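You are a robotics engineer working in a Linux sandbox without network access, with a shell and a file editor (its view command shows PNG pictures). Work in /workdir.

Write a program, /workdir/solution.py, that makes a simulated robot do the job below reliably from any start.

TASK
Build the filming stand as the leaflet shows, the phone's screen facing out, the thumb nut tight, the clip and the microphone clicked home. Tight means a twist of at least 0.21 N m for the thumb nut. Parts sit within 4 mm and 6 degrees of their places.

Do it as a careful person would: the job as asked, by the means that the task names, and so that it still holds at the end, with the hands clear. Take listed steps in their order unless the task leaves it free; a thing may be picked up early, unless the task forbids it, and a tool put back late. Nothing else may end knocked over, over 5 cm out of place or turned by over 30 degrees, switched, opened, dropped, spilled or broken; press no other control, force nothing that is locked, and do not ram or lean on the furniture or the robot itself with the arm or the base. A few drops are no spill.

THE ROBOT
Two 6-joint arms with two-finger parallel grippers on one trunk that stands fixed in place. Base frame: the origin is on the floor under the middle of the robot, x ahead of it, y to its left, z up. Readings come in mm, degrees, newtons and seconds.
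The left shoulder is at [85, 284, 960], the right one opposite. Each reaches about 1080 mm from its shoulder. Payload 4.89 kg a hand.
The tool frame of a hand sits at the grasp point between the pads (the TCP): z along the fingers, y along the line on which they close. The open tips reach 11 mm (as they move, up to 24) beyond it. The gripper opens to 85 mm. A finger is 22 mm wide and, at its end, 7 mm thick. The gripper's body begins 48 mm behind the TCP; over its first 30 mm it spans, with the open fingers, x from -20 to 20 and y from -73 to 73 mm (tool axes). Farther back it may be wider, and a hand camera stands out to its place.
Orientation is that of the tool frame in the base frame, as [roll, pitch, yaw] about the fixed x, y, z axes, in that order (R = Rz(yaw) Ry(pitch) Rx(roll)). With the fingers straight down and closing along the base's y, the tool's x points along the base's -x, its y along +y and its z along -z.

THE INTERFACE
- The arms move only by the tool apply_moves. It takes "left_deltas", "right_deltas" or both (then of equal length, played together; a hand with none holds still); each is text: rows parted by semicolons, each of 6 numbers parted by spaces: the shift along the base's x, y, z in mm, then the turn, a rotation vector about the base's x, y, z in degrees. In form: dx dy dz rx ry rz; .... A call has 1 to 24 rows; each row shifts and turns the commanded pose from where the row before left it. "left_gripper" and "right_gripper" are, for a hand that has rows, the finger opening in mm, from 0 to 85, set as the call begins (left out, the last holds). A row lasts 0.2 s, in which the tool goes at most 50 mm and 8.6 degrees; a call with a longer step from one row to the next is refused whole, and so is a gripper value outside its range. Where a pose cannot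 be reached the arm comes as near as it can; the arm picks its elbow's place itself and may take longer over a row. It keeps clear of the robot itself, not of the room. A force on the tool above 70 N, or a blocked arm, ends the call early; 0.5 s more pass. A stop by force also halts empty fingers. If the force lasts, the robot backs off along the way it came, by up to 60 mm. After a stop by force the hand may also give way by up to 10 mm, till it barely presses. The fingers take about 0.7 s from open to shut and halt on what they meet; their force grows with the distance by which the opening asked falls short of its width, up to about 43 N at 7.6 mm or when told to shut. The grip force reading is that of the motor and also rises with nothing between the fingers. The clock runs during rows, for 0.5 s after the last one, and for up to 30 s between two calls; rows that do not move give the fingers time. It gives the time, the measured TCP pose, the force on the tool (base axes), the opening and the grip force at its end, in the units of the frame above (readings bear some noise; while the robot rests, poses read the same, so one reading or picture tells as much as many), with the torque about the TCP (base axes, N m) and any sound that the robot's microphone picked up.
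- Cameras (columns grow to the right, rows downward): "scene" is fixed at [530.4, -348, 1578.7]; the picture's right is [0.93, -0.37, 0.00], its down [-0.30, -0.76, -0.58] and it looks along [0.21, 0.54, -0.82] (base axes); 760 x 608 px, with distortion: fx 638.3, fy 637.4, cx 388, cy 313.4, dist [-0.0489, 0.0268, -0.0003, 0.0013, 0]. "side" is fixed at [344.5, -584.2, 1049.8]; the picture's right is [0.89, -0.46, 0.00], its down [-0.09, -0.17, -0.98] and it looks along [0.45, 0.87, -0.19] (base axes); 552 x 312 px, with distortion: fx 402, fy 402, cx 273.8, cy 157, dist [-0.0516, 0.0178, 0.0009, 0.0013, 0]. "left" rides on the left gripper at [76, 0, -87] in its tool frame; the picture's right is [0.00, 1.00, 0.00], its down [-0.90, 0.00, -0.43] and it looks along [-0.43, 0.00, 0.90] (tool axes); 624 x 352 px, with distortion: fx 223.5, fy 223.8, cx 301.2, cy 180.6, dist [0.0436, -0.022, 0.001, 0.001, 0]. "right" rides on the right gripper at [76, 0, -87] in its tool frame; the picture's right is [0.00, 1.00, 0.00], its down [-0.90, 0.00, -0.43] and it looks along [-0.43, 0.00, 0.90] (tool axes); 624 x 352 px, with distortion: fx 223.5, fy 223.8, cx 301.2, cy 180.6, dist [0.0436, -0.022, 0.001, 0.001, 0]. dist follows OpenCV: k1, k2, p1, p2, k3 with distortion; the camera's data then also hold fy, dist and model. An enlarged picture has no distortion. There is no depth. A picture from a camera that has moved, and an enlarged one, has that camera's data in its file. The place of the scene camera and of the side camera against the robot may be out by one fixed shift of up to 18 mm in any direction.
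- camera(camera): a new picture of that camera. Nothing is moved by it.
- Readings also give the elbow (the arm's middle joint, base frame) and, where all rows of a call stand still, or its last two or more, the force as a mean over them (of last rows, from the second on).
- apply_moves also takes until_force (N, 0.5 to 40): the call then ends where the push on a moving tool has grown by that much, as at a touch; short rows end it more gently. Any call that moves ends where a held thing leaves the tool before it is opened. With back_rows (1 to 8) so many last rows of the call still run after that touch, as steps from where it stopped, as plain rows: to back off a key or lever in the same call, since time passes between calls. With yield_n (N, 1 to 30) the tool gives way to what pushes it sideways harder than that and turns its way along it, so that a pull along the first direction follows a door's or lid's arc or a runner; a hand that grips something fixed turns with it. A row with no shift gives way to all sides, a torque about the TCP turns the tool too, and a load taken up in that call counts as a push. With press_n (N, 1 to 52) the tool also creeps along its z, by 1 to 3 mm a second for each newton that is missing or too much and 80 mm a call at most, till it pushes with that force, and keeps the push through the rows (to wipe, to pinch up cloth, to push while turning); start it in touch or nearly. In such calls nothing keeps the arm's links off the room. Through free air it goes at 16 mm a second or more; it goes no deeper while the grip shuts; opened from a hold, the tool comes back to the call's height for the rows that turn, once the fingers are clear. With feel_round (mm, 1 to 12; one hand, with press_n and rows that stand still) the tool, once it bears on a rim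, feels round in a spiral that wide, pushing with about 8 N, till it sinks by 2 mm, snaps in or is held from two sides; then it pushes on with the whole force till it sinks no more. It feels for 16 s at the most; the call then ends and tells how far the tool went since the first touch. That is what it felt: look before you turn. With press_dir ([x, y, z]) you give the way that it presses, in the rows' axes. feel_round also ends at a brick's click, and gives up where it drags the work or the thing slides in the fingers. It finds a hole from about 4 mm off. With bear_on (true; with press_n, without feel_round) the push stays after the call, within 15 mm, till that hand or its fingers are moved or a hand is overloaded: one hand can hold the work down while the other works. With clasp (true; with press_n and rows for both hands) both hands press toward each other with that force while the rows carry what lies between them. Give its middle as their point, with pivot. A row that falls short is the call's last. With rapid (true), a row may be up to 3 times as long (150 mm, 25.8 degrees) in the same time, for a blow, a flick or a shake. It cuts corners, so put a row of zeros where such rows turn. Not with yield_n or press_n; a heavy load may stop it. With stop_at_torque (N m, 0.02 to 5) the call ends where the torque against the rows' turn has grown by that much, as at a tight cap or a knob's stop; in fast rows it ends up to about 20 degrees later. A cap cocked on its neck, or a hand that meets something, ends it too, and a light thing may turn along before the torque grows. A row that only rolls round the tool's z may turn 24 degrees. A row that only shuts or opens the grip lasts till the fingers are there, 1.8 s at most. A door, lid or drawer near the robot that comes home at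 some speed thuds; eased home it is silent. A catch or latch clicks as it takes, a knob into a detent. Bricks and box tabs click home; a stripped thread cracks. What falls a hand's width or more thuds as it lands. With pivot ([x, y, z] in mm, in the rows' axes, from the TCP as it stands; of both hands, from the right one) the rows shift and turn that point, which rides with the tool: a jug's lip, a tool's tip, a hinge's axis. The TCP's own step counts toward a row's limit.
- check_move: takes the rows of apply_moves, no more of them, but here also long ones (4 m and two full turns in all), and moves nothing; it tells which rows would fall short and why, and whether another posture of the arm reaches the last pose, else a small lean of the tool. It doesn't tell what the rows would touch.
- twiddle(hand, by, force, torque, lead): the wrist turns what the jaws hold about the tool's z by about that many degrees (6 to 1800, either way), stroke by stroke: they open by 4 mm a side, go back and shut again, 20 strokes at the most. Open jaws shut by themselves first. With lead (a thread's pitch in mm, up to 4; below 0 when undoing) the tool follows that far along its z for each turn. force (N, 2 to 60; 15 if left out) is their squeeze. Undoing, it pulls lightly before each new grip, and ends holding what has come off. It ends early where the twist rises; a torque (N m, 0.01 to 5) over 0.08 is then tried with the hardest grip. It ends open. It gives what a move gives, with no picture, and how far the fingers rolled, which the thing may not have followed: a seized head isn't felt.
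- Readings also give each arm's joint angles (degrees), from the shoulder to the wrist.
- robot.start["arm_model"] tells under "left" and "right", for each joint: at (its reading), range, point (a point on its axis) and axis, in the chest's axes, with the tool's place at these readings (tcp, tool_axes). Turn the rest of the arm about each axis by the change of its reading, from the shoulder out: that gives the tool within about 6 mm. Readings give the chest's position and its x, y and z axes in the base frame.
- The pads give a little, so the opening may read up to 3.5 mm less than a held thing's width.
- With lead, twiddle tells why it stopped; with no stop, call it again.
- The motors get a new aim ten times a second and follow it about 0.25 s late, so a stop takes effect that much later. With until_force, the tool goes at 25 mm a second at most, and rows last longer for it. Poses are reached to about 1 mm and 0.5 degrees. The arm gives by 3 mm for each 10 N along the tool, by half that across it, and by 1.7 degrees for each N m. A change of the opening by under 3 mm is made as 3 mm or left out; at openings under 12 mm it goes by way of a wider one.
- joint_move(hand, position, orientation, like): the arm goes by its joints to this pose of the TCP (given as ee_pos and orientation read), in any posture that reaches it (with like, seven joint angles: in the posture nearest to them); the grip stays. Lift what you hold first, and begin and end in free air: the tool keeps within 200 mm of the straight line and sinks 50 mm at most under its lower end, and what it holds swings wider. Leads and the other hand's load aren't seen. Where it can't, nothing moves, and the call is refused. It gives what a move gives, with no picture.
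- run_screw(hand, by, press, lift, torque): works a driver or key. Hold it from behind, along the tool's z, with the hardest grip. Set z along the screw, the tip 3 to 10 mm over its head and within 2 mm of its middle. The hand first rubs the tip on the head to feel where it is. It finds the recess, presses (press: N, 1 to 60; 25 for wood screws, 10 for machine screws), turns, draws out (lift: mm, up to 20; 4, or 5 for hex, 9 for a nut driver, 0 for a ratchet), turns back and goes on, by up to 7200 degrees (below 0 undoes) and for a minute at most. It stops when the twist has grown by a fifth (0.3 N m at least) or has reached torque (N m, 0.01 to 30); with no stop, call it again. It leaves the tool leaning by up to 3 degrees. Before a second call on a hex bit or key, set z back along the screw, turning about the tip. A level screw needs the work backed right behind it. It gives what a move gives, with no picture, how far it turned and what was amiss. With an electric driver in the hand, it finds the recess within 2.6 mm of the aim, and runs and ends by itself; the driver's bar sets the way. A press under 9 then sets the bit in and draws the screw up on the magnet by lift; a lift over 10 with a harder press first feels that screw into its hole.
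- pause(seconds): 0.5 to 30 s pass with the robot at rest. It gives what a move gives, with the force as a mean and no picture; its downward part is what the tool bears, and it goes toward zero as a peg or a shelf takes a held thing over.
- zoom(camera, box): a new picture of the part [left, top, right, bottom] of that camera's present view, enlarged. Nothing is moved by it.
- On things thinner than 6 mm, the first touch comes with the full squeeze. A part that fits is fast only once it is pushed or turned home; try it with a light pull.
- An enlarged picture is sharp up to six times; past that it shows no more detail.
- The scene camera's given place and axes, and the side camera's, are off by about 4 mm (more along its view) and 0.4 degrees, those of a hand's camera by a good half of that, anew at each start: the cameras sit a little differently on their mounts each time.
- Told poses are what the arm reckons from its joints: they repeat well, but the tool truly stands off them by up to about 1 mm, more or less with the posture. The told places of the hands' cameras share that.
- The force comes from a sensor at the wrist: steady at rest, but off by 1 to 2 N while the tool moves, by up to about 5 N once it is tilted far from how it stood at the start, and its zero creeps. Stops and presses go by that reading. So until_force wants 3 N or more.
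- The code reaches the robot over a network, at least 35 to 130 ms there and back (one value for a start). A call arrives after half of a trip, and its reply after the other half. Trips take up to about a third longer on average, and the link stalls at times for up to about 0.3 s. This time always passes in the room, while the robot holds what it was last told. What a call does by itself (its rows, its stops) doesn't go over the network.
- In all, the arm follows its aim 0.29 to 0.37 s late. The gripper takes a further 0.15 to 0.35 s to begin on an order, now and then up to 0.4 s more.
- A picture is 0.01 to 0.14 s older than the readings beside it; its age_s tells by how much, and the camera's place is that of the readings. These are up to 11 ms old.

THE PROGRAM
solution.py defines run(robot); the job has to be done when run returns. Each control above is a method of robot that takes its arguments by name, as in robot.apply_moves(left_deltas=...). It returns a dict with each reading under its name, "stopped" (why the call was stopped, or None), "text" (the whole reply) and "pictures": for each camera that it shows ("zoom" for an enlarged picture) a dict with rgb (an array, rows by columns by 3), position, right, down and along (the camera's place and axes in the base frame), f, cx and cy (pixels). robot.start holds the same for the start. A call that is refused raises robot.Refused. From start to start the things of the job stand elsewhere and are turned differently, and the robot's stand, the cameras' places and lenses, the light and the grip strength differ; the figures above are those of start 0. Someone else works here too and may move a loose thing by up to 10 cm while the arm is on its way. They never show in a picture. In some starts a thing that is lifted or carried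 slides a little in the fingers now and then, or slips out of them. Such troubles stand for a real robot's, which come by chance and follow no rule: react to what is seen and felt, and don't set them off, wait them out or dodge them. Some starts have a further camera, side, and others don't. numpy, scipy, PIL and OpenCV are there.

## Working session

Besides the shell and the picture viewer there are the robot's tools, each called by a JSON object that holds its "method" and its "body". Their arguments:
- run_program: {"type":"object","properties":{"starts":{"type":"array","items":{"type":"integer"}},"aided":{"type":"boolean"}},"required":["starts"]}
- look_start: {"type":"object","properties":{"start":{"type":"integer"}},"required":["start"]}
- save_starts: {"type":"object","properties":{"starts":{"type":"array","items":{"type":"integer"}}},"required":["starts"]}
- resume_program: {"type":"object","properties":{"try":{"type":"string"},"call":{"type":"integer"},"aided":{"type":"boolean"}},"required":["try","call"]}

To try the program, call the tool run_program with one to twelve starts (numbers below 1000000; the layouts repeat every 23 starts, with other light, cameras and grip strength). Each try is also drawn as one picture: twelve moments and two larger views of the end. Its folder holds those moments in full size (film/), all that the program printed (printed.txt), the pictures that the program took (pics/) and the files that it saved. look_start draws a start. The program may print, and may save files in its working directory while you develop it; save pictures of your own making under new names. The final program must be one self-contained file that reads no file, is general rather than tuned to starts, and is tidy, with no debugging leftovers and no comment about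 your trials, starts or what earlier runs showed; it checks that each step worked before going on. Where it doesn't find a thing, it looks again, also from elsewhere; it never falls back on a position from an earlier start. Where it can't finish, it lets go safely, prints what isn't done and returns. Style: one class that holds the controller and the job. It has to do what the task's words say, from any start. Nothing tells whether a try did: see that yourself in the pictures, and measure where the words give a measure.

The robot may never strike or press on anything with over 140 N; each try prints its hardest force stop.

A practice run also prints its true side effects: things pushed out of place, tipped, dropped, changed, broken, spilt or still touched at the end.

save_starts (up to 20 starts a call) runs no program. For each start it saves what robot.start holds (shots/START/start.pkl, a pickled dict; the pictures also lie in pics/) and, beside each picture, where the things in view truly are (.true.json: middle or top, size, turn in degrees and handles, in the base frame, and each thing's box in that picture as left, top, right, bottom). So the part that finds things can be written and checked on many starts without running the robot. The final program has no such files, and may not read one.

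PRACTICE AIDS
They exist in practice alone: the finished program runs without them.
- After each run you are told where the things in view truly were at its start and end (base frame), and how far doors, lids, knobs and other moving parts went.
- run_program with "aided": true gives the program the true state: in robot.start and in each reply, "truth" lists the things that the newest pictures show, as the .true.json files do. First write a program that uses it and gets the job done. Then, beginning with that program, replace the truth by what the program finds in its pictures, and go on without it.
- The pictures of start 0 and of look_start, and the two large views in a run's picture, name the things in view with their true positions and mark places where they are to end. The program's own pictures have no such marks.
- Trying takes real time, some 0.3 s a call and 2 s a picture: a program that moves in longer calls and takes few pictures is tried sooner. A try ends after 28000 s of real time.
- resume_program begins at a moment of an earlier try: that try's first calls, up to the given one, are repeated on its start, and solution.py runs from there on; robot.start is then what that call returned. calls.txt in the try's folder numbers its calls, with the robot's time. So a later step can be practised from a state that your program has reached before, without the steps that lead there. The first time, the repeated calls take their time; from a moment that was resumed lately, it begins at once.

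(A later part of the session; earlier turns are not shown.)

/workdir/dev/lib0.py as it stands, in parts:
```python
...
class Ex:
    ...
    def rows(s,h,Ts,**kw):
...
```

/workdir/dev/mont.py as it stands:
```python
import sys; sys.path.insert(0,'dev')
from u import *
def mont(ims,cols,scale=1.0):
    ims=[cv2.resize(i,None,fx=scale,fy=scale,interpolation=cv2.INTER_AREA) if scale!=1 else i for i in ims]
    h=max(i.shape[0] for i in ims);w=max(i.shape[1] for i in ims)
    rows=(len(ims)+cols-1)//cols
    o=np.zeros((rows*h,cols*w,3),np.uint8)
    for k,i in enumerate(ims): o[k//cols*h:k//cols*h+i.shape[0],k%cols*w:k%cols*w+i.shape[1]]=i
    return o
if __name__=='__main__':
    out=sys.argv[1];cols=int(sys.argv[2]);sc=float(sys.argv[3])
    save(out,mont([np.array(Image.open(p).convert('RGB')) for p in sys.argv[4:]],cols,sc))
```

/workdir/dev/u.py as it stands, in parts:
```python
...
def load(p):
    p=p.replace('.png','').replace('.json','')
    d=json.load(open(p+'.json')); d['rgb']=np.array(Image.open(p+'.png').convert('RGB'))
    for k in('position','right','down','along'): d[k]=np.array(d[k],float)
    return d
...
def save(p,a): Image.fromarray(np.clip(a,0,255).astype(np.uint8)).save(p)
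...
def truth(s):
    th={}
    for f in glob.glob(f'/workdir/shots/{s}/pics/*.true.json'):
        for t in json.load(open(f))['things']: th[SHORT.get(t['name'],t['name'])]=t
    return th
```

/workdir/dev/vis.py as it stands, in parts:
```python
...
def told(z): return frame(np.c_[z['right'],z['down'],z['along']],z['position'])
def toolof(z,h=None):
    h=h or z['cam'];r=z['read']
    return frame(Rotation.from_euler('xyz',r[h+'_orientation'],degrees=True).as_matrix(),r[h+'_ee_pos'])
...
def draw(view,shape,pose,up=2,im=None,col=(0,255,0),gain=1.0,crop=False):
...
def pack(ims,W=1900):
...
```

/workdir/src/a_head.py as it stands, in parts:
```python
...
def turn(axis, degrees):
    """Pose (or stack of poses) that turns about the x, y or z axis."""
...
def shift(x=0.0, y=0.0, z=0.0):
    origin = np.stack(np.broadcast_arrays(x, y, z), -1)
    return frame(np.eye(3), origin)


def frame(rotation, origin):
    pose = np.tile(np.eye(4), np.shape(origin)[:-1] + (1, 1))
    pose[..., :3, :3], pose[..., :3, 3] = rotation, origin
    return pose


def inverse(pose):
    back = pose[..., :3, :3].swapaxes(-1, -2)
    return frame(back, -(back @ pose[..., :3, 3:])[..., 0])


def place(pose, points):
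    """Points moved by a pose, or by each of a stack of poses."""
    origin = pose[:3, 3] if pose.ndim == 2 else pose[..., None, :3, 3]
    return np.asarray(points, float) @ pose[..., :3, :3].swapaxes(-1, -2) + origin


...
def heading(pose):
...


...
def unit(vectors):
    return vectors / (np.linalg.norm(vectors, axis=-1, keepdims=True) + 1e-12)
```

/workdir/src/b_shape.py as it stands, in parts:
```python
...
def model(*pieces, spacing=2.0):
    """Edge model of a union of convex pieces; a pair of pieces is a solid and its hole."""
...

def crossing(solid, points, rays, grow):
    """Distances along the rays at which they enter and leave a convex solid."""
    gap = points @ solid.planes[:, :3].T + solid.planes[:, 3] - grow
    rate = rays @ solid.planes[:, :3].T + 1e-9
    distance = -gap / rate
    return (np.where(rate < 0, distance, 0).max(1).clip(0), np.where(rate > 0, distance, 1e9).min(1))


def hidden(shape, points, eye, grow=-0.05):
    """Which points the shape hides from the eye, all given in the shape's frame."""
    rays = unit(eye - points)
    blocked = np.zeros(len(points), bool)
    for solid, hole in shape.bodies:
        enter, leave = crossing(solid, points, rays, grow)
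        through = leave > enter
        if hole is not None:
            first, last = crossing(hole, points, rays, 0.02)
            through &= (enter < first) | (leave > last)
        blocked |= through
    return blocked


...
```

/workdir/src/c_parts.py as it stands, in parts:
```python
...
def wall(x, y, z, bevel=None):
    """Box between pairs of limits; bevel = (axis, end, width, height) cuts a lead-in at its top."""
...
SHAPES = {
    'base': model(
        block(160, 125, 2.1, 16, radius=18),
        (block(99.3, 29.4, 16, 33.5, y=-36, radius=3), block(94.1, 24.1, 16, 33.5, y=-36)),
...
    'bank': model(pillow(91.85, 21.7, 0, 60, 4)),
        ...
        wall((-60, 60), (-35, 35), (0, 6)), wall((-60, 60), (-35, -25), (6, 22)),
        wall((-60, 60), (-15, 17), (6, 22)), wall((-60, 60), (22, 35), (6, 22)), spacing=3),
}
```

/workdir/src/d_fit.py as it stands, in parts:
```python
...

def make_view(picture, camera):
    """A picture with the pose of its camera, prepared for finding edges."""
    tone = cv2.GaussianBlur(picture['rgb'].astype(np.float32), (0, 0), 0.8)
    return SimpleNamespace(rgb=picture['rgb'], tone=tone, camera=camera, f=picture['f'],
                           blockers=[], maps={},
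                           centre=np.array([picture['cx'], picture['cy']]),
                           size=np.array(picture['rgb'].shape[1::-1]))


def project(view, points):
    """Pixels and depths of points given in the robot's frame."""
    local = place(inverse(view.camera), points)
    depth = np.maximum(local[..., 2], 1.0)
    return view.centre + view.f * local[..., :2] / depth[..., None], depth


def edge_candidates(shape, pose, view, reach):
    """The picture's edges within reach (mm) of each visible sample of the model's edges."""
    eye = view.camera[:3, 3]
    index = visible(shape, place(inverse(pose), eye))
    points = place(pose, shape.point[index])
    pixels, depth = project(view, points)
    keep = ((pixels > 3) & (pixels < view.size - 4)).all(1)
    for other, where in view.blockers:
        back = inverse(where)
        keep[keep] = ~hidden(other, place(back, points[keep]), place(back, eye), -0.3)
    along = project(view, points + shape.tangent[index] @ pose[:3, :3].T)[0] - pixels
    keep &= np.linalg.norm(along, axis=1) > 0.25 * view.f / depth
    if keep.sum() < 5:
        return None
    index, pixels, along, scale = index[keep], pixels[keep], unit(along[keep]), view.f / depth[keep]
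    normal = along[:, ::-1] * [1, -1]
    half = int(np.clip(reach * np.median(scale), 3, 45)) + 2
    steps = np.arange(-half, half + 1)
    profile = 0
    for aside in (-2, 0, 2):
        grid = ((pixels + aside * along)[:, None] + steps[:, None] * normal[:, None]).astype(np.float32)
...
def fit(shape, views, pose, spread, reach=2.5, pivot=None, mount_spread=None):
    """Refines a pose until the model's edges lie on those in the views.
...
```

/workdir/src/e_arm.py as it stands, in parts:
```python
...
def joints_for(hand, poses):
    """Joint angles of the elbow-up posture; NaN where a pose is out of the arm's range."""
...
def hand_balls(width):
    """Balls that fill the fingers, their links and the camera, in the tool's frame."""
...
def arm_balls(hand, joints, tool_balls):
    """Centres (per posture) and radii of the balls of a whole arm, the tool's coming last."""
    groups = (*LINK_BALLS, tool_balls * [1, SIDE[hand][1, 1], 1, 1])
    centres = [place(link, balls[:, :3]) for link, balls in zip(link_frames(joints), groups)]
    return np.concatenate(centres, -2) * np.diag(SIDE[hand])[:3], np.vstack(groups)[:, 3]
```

```bash
cd /workdir; python - <<'E'
s=open('src/d_fit.py').read()
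a=s.index("def make_view");b=s.index("def edge_candidates")
s=s[:a]+'''def make_view(picture, camera, centres=np.zeros((0, 3)), radii=np.zeros(0)):
    """A picture with the pose of its camera and the depth at which the robot's balls cover it."""
    rgb = picture['rgb']
    view = SimpleNamespace(
        rgb=rgb, tone=cv2.GaussianBlur(rgb.astype(np.float32), (0, 0), 0.8), camera=camera,
        f=picture['f'], centre=np.array([picture['cx'], picture['cy']]), size=np.array(rgb.shape[1::-1]),
        cover=np.full(rgb.shape[:2], 1e6, np.float32), blockers=[], maps={})
    rays, angles = centres - camera[:3, 3], np.radians(np.arange(0, 360, 30))[:, None]
    across = unit(np.cross(rays, camera[:3, 1] + 0.01))[:, None]
    rims = np.cos(angles) * across + np.sin(angles) * np.cross(unit(rays)[:, None], across)
    pixels, depths = project(view, centres[:, None] + 1.05 * radii[:, None, None] * rims)
    for i in np.argsort(-depths.mean(1)):
        if np.linalg.norm(rays[i]) > radii[i] and depths[i].max() > 20:
            corners = cv2.convexHull(pixels[i].clip(-3e4, 3e4).round().astype(np.int32))
            cv2.fillConvexPoly(view.cover, corners, float(depths[i].mean()))
    return view


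def project(view, points):
    """Pixels and depths of points given in the robot's frame."""
    local = place(inverse(view.camera), points)
    depth = np.maximum(local[..., 2], 1.0)
    return view.centre + view.f * local[..., :2] / depth[..., None], depth


def sample(image, pixels):
    """Values of an image at the nearest pixels."""
    return image[(pixels[..., 1] + 0.5).clip(0, image.shape[0] - 1).astype(int),
                 (pixels[..., 0] + 0.5).clip(0, image.shape[1] - 1).astype(int)]


def in_sight(view, points):
    """Which points lie in the picture, hidden neither by the robot nor by known things."""
    pixels, depth = project(view, points)
    seen = ((pixels > 3) & (pixels < view.size - 4)).all(-1) & (depth < sample(view.cover, pixels))
    for shape, pose in view.blockers:
        back = inverse(pose)
        seen[seen] = ~hidden(shape, place(back, points[seen]), place(back, view.camera[:3, 3]), -0.3)
    return seen


'''+s[b:]
a=s.index("    keep = ((pixels > 3)");b=s.index("    if keep.sum() < 5")
s=s[:a]+'''    along = project(view, points + shape.tangent[index] @ pose[:3, :3].T)[0] - pixels
    keep = in_sight(view, points) & (np.linalg.norm(along, axis=1) > 0.25 * view.f / depth)
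'''+s[b:]
open('src/d_fit.py','w').write(s)

s=open('src/b_shape.py').read()
a=s.index("    return SimpleNamespace(\n        bodies=bodies");b=s.index("def crossing")
s=s[:a]+'''    return SimpleNamespace(
        bodies=bodies, point=point[real], tangent=tangent[real], one=one[real], other=other[real],
        sharp=sharp[real], weight=rows[real, 12] / spacing, corners=corners, templates={},
        middle=(corners.min(0) + corners.max(0)) / 2, radius=np.linalg.norm(np.ptp(corners, axis=0)) / 2,
        boxes=np.array([rounded_box(solid.corners) for solid, _ in bodies]))


def rounded_box(corners):
    """Middle, half sizes and radius of the upright edges of the box around some points."""
    middle, half = (corners.min(0) + corners.max(0)) / 2, np.ptp(corners, axis=0) / 2
    gap = half[:2].sum() - np.abs(corners - middle)[:, :2].sum(1).max()
    return np.r_[middle, half, min(gap / (2 - np.sqrt(2)), *half[:2])]


'''+s[b:]
s=s.replace('''    blocked = np.zeros(len(points), bool)
    for solid, hole in shape.bodies:
        enter, leave = crossing(solid, points, rays, grow)
        through = leave > enter
        if hole is not None:
            first, last = crossing(hole, points, rays, 0.02)
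            through &= (enter < first) | (leave > last)
        blocked |= through
    return blocked
''','''    near = np.linalg.norm(np.cross(shape.middle - points, rays), axis=1) < shape.radius + 1
    points, rays, blocked = points[near], rays[near], np.zeros(len(points), bool)
    for solid, hole in shape.bodies if near.any() else ():
        enter, leave = crossing(solid, points, rays, grow)
        through = leave > enter
        if hole is not None:
            first, last = crossing(hole, points, rays, 0.02)
            through &= (enter < first) | (leave > last)
        blocked[near] |= through
    return blocked
''')
open('src/b_shape.py','w').write(s)
s=open('src/c_parts.py').read()
s=s.replace("""(6, 22)), spacing=3),
}""","""(6, 22)), spacing=3),
    'leaflet': model(place(shift(y=-94) @ turn('x', -28), wall((-210, 210), (-2, 0), (0, 299))), spacing=8),
    'table': model(wall((-670, 670), (-355, 355), (-1, 0)), spacing=10),
}""")
open('src/c_parts.py','w').write(s)
E
cat > src/f_find.py <<'E'


# ---------------------------------------------------------------- finding things

TABLE_HEIGHT = 740.0


def grid(xs, ys, z=0.0):
    return np.stack(np.broadcast_arrays(xs[None, :], ys[:, None], z), -1)


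def find_table(views, cell=6.0):
    """Pose and contrast of the table top: the rectangle that is brighter than all around it."""
    axis = np.arange(-2100, 2100, cell)
    points = grid(axis, axis, TABLE_HEIGHT)
    slopes = np.zeros((len(axis), len(axis), 2), np.float32)
    for view in views:
        light = np.log(sample(view.tone.min(2), project(view, points)[0]) + 20)
        seen = cv2.erode(in_sight(view, points).astype(np.uint8), np.ones((7, 7)))
        slope = np.stack(np.gradient(cv2.GaussianBlur(light, (0, 0), 1.5))[::-1], -1)
        slopes += seen[..., None] * slope / (np.linalg.norm(slope, axis=-1, keepdims=True) + 0.05)
    length, depth = (SHAPES['table'].corners.max(0)[:2] / cell).round().astype(int)
    middle, best = len(axis) / 2, (0.0, None)
    for angle in np.arange(-180, 0, 1.0):
        warp = cv2.getRotationMatrix2D((middle, middle), angle, 1)
        turned = cv2.warpAffine(slopes, warp, slopes.shape[:2]) @ warp[:, :2].T.astype(np.float32)
        ends = cv2.boxFilter(turned[..., 0], -1, (1, 2 * depth), normalize=False)
        sides = cv2.boxFilter(turned[..., 1], -1, (2 * length, 1), normalize=False)
        score = (np.roll(ends, length, 1) - np.roll(ends, -length, 1)
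                 + np.roll(sides, depth, 0) - np.roll(sides, -depth, 0))
        row, column = np.unravel_index(score.argmax(), score.shape)
        if score.max() > best[0]:
            best = score.max(), turn('z', angle) @ shift(axis[column], axis[row], TABLE_HEIGHT)
    return best[1], best[0] / (4 * (length + depth))
E
cat >> dev/vis.py <<'E'
def start_views(s,cams=('scene','left','right','side')):
    st=pickle.load(open(f'/workdir/shots/{s}/start.pkl','rb'));B=[arm_balls(h,joints_for(h,toolof({'read':st},h)),hand_balls(85)) for h in HANDS];out=[]
    for c in cams:
        if c not in st['pictures']: continue
        p=dict(st['pictures'][c]);K=np.array([[p['f'],0,p['cx']],[0,p['fy'],p['cy']],[0,0,1]]);K2=K.copy();K2[1,1]=p['f']
        p['rgb']=cv2.undistort(p['rgb'],K,np.array(p['dist']),None,K2)
        out.append(make_view(p,told(p),np.vstack([b[0] for b in B]),np.r_[B[0][1],B[1][1]]))
    return out
E
cat > dev/t2.py <<'E'
from vis import *
import time
out=[]
for s in range(12):
    vs=start_views(s,('scene','left','right'));t=time.time();P,c=find_table(vs)
    r=fit(SHAPES['table'],vs[1:],P,(10,10,.1,.01,.01,1),reach=12);lev=truth(s).get('door lever')
    print(s,P[:3,3],heading(P),'%.2f'%c,r.change,'%.2f'%r.support,place(inverse(r.pose),lev['centre']) if lev else None,'%.1f'%(time.time()-t))
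    if s in(2,9):
        for v in vs:
            im=draw(v,SHAPES['table'],r.pose,up=1);im[v.cover<1e5,2]=200;out.append(im)
save('v.png',pack(out,W=2100))
E
cd dev; python t2.py
```

```text
0 [960. -48. 740.] -90.0 0.67 [-2.83  1.92 -1.83  0.25  0.04  0.08] 0.60 [-720.28 -667.32  279.24] 1.6
1 [948. -48. 740.] -90.0 0.73 [ 7.96  8.13  1.69  0.01 -0.02  0.01] 0.81 [-712.02 -666.8   279.32] 1.6
2 [ 563.44 -782.11  740.  ] -136.0 0.60 [11.73  0.18 -5.05  0.29  0.13  0.7 ] 0.63 [-715.28 -675.64  281.15] 1.7
3 [1008.  -96.  740.] -90.0 0.67 [ 1.59  2.38 -6.37  0.15 -0.17  0.06] 0.65 [-717.07 -668.94  287.59] 1.6
4 [954. -48. 740.] -90.0 0.85 [ 4.76  8.95 -2.5  -0.18 -0.05 -0.07] 0.80 [-709.28 -670.42  286.33] 1.6
5 [954. -36. 740.] -90.0 0.64 [  1.84 -12.09   1.82   0.1    0.08  -0.2 ] 0.64 [-718.23 -669.72  277.09] 1.5
6 [960. -42. 740.] -90.0 0.79 [ 1.76  3.76 -3.56 -0.02 -0.08  0.05] 0.74 [-710.7  -671.77  285.74] 1.6
7 [ 572.76 -776.4   740.  ] -135.0 0.63 [ 2.43 -5.81 -3.78  0.48  0.25 -0.08] 0.74 [-718.23 -674.2   276.75] 1.5
8 [1002.  -42.  740.] -90.0 0.84 [ 4.9  -3.94  0.87 -0.    0.08 -0.06] 0.71 [-717.21 -669.06  279.23] 1.6
9 [ 721.25 -627.91  740.  ] -135.0 0.74 [  1.57 -11.58  -2.59  -0.12  -0.06  -0.12] 0.75 [-711.65 -675.59  285.7 ] 1.6
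10 [ 581.24 -767.92  740.  ] -135.0 0.65 [-5.29 -7.89  0.76  0.21  0.09  0.14] 0.64 None 1.6
11 [1008.  -42.  740.] -90.0 0.77 [ 0.42 -0.68 -2.51  0.17 -0.09  0.21] 0.59 [-718.03 -666.32  282.36] 1.7
```

View /workdir/dev/v.png

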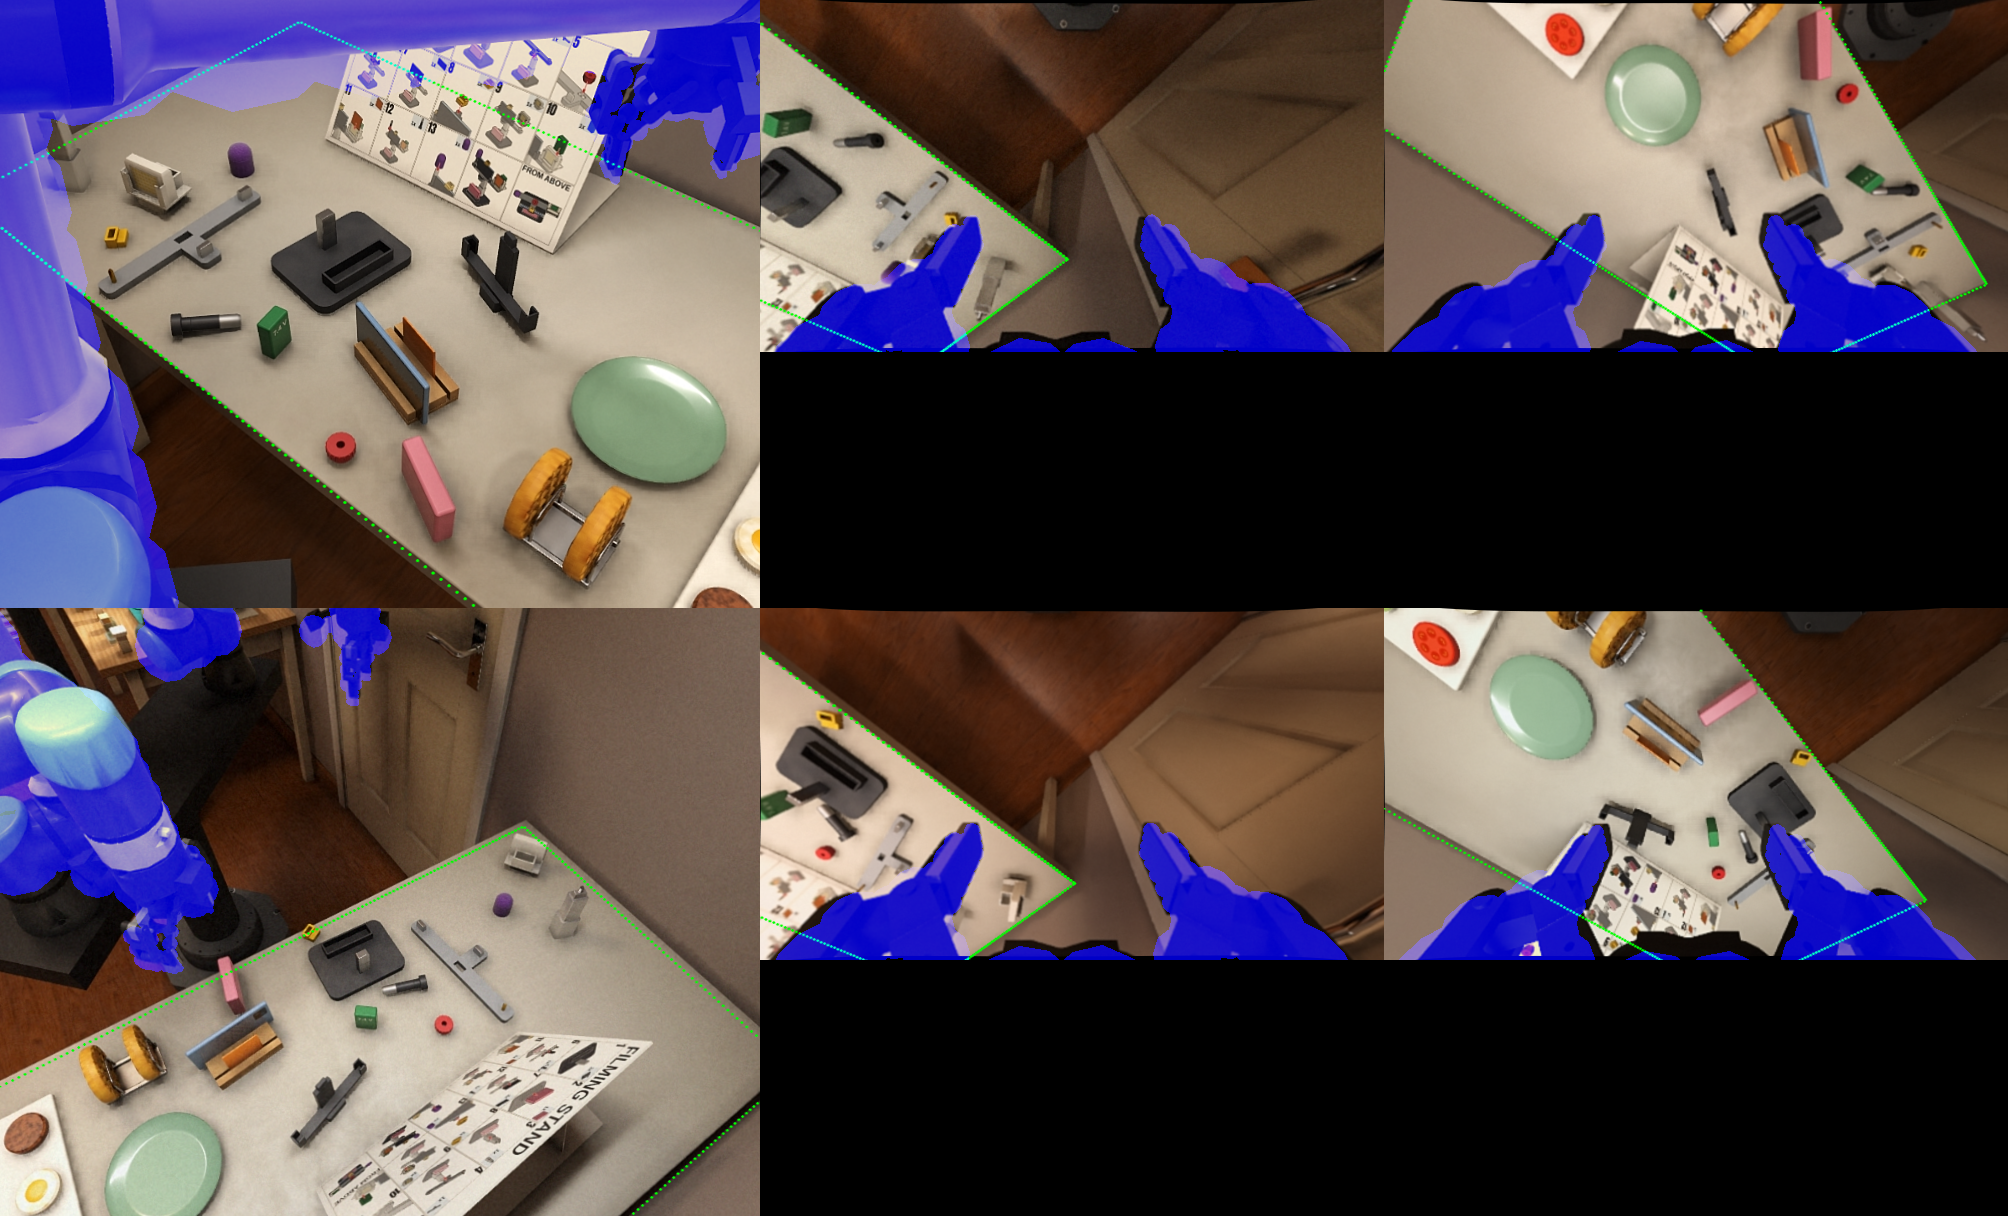

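```bash
cd /workdir; ls -la . src dev runs | head -120; wc -l src/*.py dev/*.py
```

```text
.:
total 36
drwxr-xr-x  8 agent agent 4096 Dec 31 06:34 .
drwxr-xr-x 22 root  root  4096 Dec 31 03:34 ..
drwxr-xr-x  3 agent agent 4096 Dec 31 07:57 dev
drwxr-xr-x  2 agent agent 4096 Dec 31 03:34 pics
drwxr-xr-x 15 agent agent 4096 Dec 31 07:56 runs
drwxr-xr-x 14 agent agent 4096 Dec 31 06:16 shots
-rw-r--r--  1 agent agent 1008 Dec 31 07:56 solution.py
drwxr-xr-x  2 agent agent 4096 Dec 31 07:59 src
drwxr-xr-x  3 agent agent 4096 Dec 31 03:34 start0

dev:
total 63708
drwxr-xr-x 3 agent agent    4096 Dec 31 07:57 .
drwxr-xr-x 8 agent agent    4096 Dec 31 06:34 ..
drwxr-xr-x 2 agent agent    4096 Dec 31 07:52 __pycache__
-rw-r--r-- 1 agent agent     790 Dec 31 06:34 cal1.py
-rw-r--r-- 1 agent agent   48469 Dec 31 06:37 cal2.pkl
-rw-r--r-- 1 agent agent     778 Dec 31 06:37 cal2.py
-rw-r--r-- 1 agent agent    1627 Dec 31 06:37 cal3.py
-rw-r--r-- 1 agent agent    3626 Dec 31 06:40 dims.py
-rw-r--r-- 1 agent agent    2068 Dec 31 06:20 ex0.py
-rw-r--r-- 1 agent agent 4332358 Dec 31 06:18 leaf.png
-rw-r--r-- 1 agent agent    1020 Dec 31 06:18 leaf.py
-rw-r--r-- 1 agent agent 2333472 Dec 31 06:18 leaf_a.png
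-rw-r--r-- 1 agent agent 2515413 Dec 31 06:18 leaf_b.png
-rw-r--r-- 1 agent agent    5112 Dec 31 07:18 lib0.py
-rw-r--r-- 1 agent agent 2997089 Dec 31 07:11 m1.png
-rw-r--r-- 1 agent agent 2384233 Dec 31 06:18 m2.png
-rw-r--r-- 1 agent agent    6051 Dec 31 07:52 mech.py
-rw-r--r-- 1 agent agent     622 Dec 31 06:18 mont.py
-rw-r--r-- 1 agent agent  479891 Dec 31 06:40 o_bank.png
-rw-r--r-- 1 agent agent 2120216 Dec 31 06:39 o_bar.png
-rw-r--r-- 1 agent agent 2185311 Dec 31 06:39 o_base.png
-rw-r--r-- 1 agent agent  436262 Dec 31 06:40 o_battery.png
-rw-r--r-- 1 agent agent  639890 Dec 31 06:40 o_clip.png
-rw-r--r-- 1 agent agent 1735995 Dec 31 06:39 o_cradle.png
-rw-r--r-- 1 agent agent  301247 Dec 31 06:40 o_filter.png
-rw-r--r-- 1 agent agent  443974 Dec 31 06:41 o_foam.png
-rw-r--r-- 1 agent agent 2281624 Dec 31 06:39 o_light.png
-rw-r--r-- 1 agent agent  319872 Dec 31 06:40 o_mic.png
-rw-r--r-- 1 agent agent  801757 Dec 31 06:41 o_nut.png
-rw-r--r-- 1 agent agent  533929 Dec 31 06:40 o_phone.png
-rw-r--r-- 1 agent agent  757551 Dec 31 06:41 o_pole.png
-rw-r--r-- 1 agent agent 1501004 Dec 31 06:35 o_rest.png
-rw-r--r-- 1 agent agent    2414 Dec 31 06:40 par.py
-rw-r--r-- 1 agent agent     408 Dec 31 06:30 show.py
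-rw-r--r-- 1 agent agent     196 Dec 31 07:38 t1.py
-rw-r--r-- 1 agent agent     536 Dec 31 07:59 t2.py
-rw-r--r-- 1 agent agent     711 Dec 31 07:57 t3.py
-rw-r--r-- 1 agent agent     242 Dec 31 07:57 t4.py
-rw-r--r-- 1 agent agent    4145 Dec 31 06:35 tri1.py
-rw-r--r-- 1 agent agent    1979 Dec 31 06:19 u.py
-rw-r--r-- 1 agent agent 2287394 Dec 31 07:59 v.png
-rw-r--r-- 1 agent agent 2592948 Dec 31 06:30 v1.png
-rw-r--r-- 1 agent agent 1885498 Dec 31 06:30 v_bank.png
-rw-r--r-- 1 agent agent 2897305 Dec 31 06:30 v_bar.png
-rw-r--r-- 1 agent agent 2850640 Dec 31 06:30 v_base.png
-rw-r--r-- 1 agent agent 2185383 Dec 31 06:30 v_battery.png
-rw-r--r-- 1 agent agent 2164676 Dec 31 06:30 v_clip.png
-rw-r--r-- 1 agent agent 2937412 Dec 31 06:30 v_cradle.png
-rw-r--r-- 1 agent agent 2486036 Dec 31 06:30 v_filter.png
-rw-r--r-- 1 agent agent 2544247 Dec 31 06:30 v_foam.png
-rw-r--r-- 1 agent agent 2482869 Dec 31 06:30 v_light.png
-rw-r--r-- 1 agent agent 2648722 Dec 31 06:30 v_mic.png
-rw-r--r-- 1 agent agent 1576454 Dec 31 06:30 v_nut.png
-rw-r--r-- 1 agent agent 2603000 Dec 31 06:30 v_phone.png
-rw-r--r-- 1 agent agent 1771971 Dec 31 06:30 v_pole.png
-rw-r--r-- 1 agent agent    2354 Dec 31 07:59 vis.py

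runs:
total 60
drwxr-xr-x 15 agent agent 4096 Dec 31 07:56 .
drwxr-xr-x  8 agent agent 4096 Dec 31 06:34 ..
drwxr-xr-x  4 agent agent 4096 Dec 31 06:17 002_start0
drwxr-xr-x  4 agent agent 4096 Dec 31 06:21 003_start0
drwxr-xr-x  4 agent agent 4096 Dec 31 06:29 004_start2
drwxr-xr-x  4 agent agent 4096 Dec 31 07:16 005_start2
drwxr-xr-x  4 agent agent 4096 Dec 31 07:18 006_start2
drwxr-xr-x  4 agent agent 4096 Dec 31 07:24 007_start2
drwxr-xr-x  4 agent agent 4096 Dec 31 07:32 008_start2
drwxr-xr-x  4 agent agent 4096 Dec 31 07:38 009_start2
drwxr-xr-x  4 agent agent 4096 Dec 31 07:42 010_start2
drwxr-xr-x  4 agent agent 4096 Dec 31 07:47 011_start2
drwxr-xr-x  4 agent agent 4096 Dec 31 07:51 012_start2
drwxr-xr-x  4 agent agent 4096 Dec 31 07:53 013_start2
drwxr-xr-x  4 agent agent 4096 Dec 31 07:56 014_start0

src:
total 44
drwxr-xr-x 2 agent agent 4096 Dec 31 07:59 .
drwxr-xr-x 8 agent agent 4096 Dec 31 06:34 ..
-rw-r--r-- 1 agent agent 2225 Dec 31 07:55 a_head.py
-rw-r--r-- 1 agent agent 5981 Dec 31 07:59 b_shape.py
-rw-r--r-- 1 agent agent 3723 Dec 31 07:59 c_parts.py
-rw-r--r-- 1 agent agent 7249 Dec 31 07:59 d_fit.py
-rw-r--r-- 1 agent agent 4540 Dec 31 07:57 e_arm.py
-rw-r--r-- 1 agent agent 1753 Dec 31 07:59 f_find.py
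   69 src/a_head.py
  126 src/b_shape.py
   65 src/c_parts.py
  130 src/d_fit.py
   88 src/e_arm.py
   34 src/f_find.py
   15 dev/cal1.py
   12 dev/cal2.py
   24 dev/cal3.py
   61 dev/dims.py
   42 dev/ex0.py
   25 dev/leaf.py
   90 dev/lib0.py
   88 dev/mech.py
   12 dev/mont.py
   34 dev/par.py
    8 dev/show.py
    3 dev/t1.py
   11 dev/t2.py
   12 dev/t3.py
    5 dev/t4.py
   53 dev/tri1.py
   38 dev/u.py
   41 dev/vis.py
 1086 total
```

```bash
cd /workdir; cat src/a_head.py src/b_shape.py src/c_parts.py
```

```text
"""Builds the filming stand of the leaflet with a two-armed robot.

Parts are found by fitting edge models to camera pictures. Every grasp and path is
planned against a model of the room, and every step is measured before the next one.
Units are millimetres, degrees and newtons; poses are 4x4 matrices.
"""
from itertools import product
from types import SimpleNamespace

import cv2
import numpy as np
from scipy.spatial import ConvexHull
from scipy.spatial.transform import Rotation


# ---------------------------------------------------------------- rigid motions

def turn(axis, degrees):
    """Pose (or stack of poses) that turns about the x, y or z axis."""
    i, j = {'x': (1, 2), 'y': (2, 0), 'z': (0, 1)}[axis]
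    c, s = np.cos(np.radians(degrees)), np.sin(np.radians(degrees))
    pose = np.tile(np.eye(4), np.shape(degrees) + (1, 1))
    pose[..., i, i], pose[..., i, j], pose[..., j, i], pose[..., j, j] = c, -s, s, c
    return pose


def shift(x=0.0, y=0.0, z=0.0):
    origin = np.stack(np.broadcast_arrays(x, y, z), -1)
    return frame(np.eye(3), origin)


def frame(rotation, origin):
    pose = np.tile(np.eye(4), np.shape(origin)[:-1] + (1, 1))
    pose[..., :3, :3], pose[..., :3, 3] = rotation, origin
    return pose


def inverse(pose):
    back = pose[..., :3, :3].swapaxes(-1, -2)
    return frame(back, -(back @ pose[..., :3, 3:])[..., 0])


def place(pose, points):
    """Points moved by a pose, or by each of a stack of poses."""
    origin = pose[:3, 3] if pose.ndim == 2 else pose[..., None, :3, 3]
    return np.asarray(points, float) @ pose[..., :3, :3].swapaxes(-1, -2) + origin


def from_twist(twist):
    """Pose from a shift and a rotation vector."""
    return frame(Rotation.from_rotvec(twist[3:], degrees=True).as_matrix(), twist[:3])


def to_twist(pose):
    return np.r_[pose[:3, 3], Rotation.from_matrix(pose[:3, :3]).as_rotvec(degrees=True)]


def heading(pose):
    return np.degrees(np.arctan2(pose[..., 1, 0], pose[..., 0, 0]))


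def lean(pose):
    """Angle between a pose's z axis and the vertical."""
    return np.degrees(np.arccos(np.clip(pose[..., 2, 2], -1, 1)))


def unit(vectors):
    return vectors / (np.linalg.norm(vectors, axis=-1, keepdims=True) + 1e-12)


# ---------------------------------------------------------------- solid models

def outline(width, depth, z, radius=0.0, steps=4):
    """Corner points of a level rectangle with rounded corners."""
    angles = np.linspace(0, np.pi / 2, steps + 1)
    x = width / 2 - radius + radius * np.cos(angles)
    y = depth / 2 - radius + radius * np.sin(angles)
    return np.vstack([np.c_[a * x, b * y, 0 * x + z] for a, b in product((-1, 1), repeat=2)])


def block(width, depth, low, high, x=0.0, y=0.0, radius=0.0, chamfer=0.0):
    """Upright prism, optionally with rounded corners and a chamfered top."""
    rings = [outline(width, depth, z, radius) for z in (low, high - chamfer)]
    rings.append(outline(width - 2 * chamfer, depth - 2 * chamfer, high, max(radius - chamfer, 0)))
    return np.vstack(rings) + [x, y, 0]


def pillow(width, depth, low, high, radius, y=0.0):
    """Box with all its edges rounded."""
    rings = []
    for angle in np.linspace(0, np.pi / 2, 5):
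        inset, rise = radius * (1 - np.cos(angle)), radius * (1 - np.sin(angle))
        rings += [outline(width - 2 * inset, depth - 2 * inset, z, radius - inset)
                  for z in (low + rise, high - rise)]
    return np.vstack(rings) + [0, y, 0]


def lathe(*profile, x=0.0):
    """Solid of revolution through (diameter, height) pairs."""
    return np.vstack([outline(d, d, z, d / 2, steps=8) for d, z in profile]) + [x, 0, 0]


def convex(points):
    """Face planes and edges (two ends, two face normals) of the hull of some points."""
    hull = ConvexHull(np.unique(np.round(points, 6), axis=0))
    edges = []
    for face, neighbours in enumerate(hull.neighbors):
        for corner, other in enumerate(neighbours):
            normals = hull.equations[[face, other], :3]
            if other > face and normals[0] @ normals[1] < 0.9999:
                edges.append([*hull.points[np.delete(hull.simplices[face], corner)], *normals])
    return SimpleNamespace(planes=np.unique(np.round(hull.equations, 4), axis=0),
                           edges=np.array(edges), corners=hull.points[hull.vertices])


def depth_inside(solid, points):
    return -(points @ solid.planes[:, :3].T + solid.planes[:, 3]).max(1)


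def contains(bodies, points):
    inside = np.zeros(len(points), bool)
    for solid, hole in bodies:
        inside |= (depth_inside(solid, points) > 0) & (hole is None or depth_inside(hole, points) < 0)
    return inside


def edge_samples(solid, spacing):
    """Rows of (point, tangent, one normal, the other normal, length) along all edges."""
    rows = []
    for start, end, one, other in solid.edges:
        length = np.linalg.norm(end - start)
        count = int(np.ceil(length / spacing))
        rows += [[*start + (end - start) * (i + 0.5) / count, *(end - start) / length,
                  *one, *other, length / count] for i in range(count)]
    return np.array(rows)


def model(*pieces, spacing=2.0):
    """Edge model of a union of convex pieces; a pair of pieces is a solid and its hole."""
    bodies = [(convex(p[0]), convex(p[1])) if isinstance(p, tuple) else (convex(p), None)
              for p in pieces]
    rows = np.vstack([edge_samples(s, spacing) for body in bodies for s in body if s is not None])
    point, tangent, one, other = (rows[:, i:i + 3] for i in (0, 3, 6, 9))
    sharp = (one * other).sum(1) < np.cos(np.radians(24))
    # An edge is real unless the material around it is solid, empty or one flat face.
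    middle, across = unit(one + other), unit(one - other)
    ring = np.array([contains(bodies, point + 0.2 * (np.cos(a) * middle + np.sin(a) * across))
                     for a in np.radians(np.arange(3, 360, 15))])
    filled = ring.sum(0)
    real = (filled > 0) & (filled < len(ring)) & (~sharp | (2 * filled != len(ring)))
    corners = np.vstack([solid.corners for solid, _ in bodies])
    return SimpleNamespace(
        bodies=bodies, point=point[real], tangent=tangent[real], one=one[real], other=other[real],
        sharp=sharp[real], weight=rows[real, 12] / spacing, corners=corners, templates={},
        middle=(corners.min(0) + corners.max(0)) / 2, radius=np.linalg.norm(np.ptp(corners, axis=0)) / 2,
        boxes=np.array([rounded_box(solid.corners) for solid, _ in bodies]))


def rounded_box(corners):
    """Middle, half sizes and radius of the upright edges of the box around some points."""
    middle, half = (corners.min(0) + corners.max(0)) / 2, np.ptp(corners, axis=0) / 2
    gap = half[:2].sum() - np.abs(corners - middle)[:, :2].sum(1).max()
    return np.r_[middle, half, min(gap / (2 - np.sqrt(2)), *half[:2])]


def crossing(solid, points, rays, grow):
    """Distances along the rays at which they enter and leave a convex solid."""
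    gap = points @ solid.planes[:, :3].T + solid.planes[:, 3] - grow
    rate = rays @ solid.planes[:, :3].T + 1e-9
    distance = -gap / rate
    return (np.where(rate < 0, distance, 0).max(1).clip(0), np.where(rate > 0, distance, 1e9).min(1))


def hidden(shape, points, eye, grow=-0.05):
    """Which points the shape hides from the eye, all given in the shape's frame."""
    rays = unit(eye - points)
    near = np.linalg.norm(np.cross(shape.middle - points, rays), axis=1) < shape.radius + 1
    points, rays, blocked = points[near], rays[near], np.zeros(len(points), bool)
    for solid, hole in shape.bodies if near.any() else ():
        enter, leave = crossing(solid, points, rays, grow)
        through = leave > enter
        if hole is not None:
            first, last = crossing(hole, points, rays, 0.02)
            through &= (enter < first) | (leave > last)
        blocked[near] |= through
    return blocked


def visible(shape, eye):
    """Indices of the edge samples that show from the eye, given in the shape's frame."""
    rays = eye - shape.point
    rim = (rays * shape.one).sum(1) * (rays * shape.other).sum(1) < 0
    index = np.flatnonzero(shape.sharp | rim)
    return index[~hidden(shape, shape.point[index], eye)]


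# ---------------------------------------------------------------- the parts
# Each part stands on z = 0 the way it is mounted, its length along x and its front toward -y.

def wall(x, y, z, bevel=None):
    """Box between pairs of limits; bevel = (axis, end, width, height) cuts a lead-in at its top."""
    corners = np.array(list(product(x, y, z)), float)
    if bevel is None:
        return corners
    axis, end, width, height = bevel
    limits = (x, y)[axis]
    cut = (corners[:, axis] == limits[end]) & (corners[:, 2] == z[1])
    lower, inner = corners[cut] - [0, 0, height], corners[cut].copy()
    inner[:, axis] += width * np.sign(limits[1 - end] - limits[end])
    return np.vstack([corners[~cut], lower, inner])


def both_ends(*pieces):
    return [piece * [side, 1, 1] for piece in pieces for side in (1, -1)]


SHAPES = {
    'base': model(
        block(160, 125, 2.1, 16, radius=18),
        (block(99.3, 29.4, 16, 33.5, y=-36, radius=3), block(94.1, 24.1, 16, 33.5, y=-36)),
        block(21.7, 14.7, 16, 70.9, y=30, chamfer=1.3), spacing=3),
    'bank': model(pillow(91.85, 21.7, 0, 60, 4)),
    'pole': model(
        block(39.7, 31.7, 0, 62.4, radius=4.4), block(31.9, 24, 62.4, 119.9, radius=3),
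        block(23.7, 11.8, 119.9, 131.4, chamfer=1.35), lathe((7.85, 131.4), (7.85, 141.4), (6, 144))),
    'bar': model(
        (block(265.6, 29.7, 0, 11.9, y=24.6, radius=9), block(24.8, 12.3, 0, 11.9, y=24.6)),
        np.vstack([block(32, 21, 0, 11.9, y=-28.8, radius=8), block(32, 2, 0, 11.9, y=8.75)]),
        block(20, 8.7, 11.9, 28, y=-23.4, chamfer=1.0),
        block(19.5, 10, 11.9, 28, x=114, y=24.6, chamfer=1.0),
        lathe((6, 11.9), (6, 31), (3.5, 34), x=-114) + [0, 24.6, 0], spacing=2.5),
    'nut': model((lathe((31.7, 5.3), (31.7, 17)), lathe((9.3, 5.3), (9.3, 17))),
                 lathe((26, 0), (26, 5.3)), spacing=1.5),
    'cradle': model(
        block(40, 28, 0, 17.5, radius=4), block(156, 16.8, 17.5, 23.4), block(31.5, 7.7, 17.5, 94.5, y=9.5),
        block(17.8, 7, 94.5, 108.2, y=9.5, chamfer=1),
        *both_ends(wall((74.3, 78), (-8.4, 8.4), (23.4, 47.5), (0, 0, 2, 3)),
                   wall((64.7, 74.3), (-8.4, -4.65), (23.4, 47.5), (1, 1, 2, 3)),
                   wall((64.7, 74.3), (4.65, 8.4), (23.4, 47.5), (1, 0, 2, 3)))),
    'phone': model(pillow(147, 7.4, 0, 70.7, 3)),
    'clip': model(
        (block(27.8, 15.9, 0, 15.6, y=5.5, radius=3), block(18.9, 8.4, 0, 15.6, y=5.5)),
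        pillow(27.8, 11.6, 0, 11.6, 1.8, y=-7.65), spacing=1.5),
    'light': model(
        block(50, 44, 0, 18, y=-0.7, radius=4), block(76, 55, 18, 21.1),
        np.vstack([block(71.7, 18.4, 21.1, 67.6, y=-8.55), block(66, 12.6, 67.6, 73.3, y=-8.55)]),
        (block(46.2, 27, 21.1, 43.6, y=14.1), block(39.1, 21.1, 21.1, 43.6, y=14.1)),
        *both_ends(wall((32.75, 38), (-27.5, -17.75), (21.1, 57.7), (0, 0, 3.3, 6)),
                   wall((26.85, 32.75), (-27.5, -22.4), (21.1, 57.7), (1, 1, 3.3, 6)))),
    'battery': model(pillow(38, 19.6, 0, 55.7, 3)),
    'filter': model(pillow(64.2, 2.7, 0, 61.85, 0.7)),
    'mic': model(lathe((27.7, 0), (27.7, 11.7)), lathe((18, 11.7), (18, 57.7)),
                 lathe((17.1, 57.7), (17.1, 79.9), (12.2, 83.7))),
    'foam': model(lathe((36, 0), (36, 29), (35.2, 33.5), (33, 38), (29.2, 41.8), (24, 44.7), (17, 46.3), (8, 47))),
    'rest': model(
        wall((-60, 60), (-35, 35), (0, 6)), wall((-60, 60), (-35, -25), (6, 22)),
        wall((-60, 60), (-15, 17), (6, 22)), wall((-60, 60), (22, 35), (6, 22)), spacing=3),
    'leaflet': model(place(shift(y=-94) @ turn('x', -28), wall((-210, 210), (-2, 0), (0, 299))), spacing=8),
    'table': model(wall((-670, 670), (-355, 355), (-1, 0)), spacing=10),
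}
```

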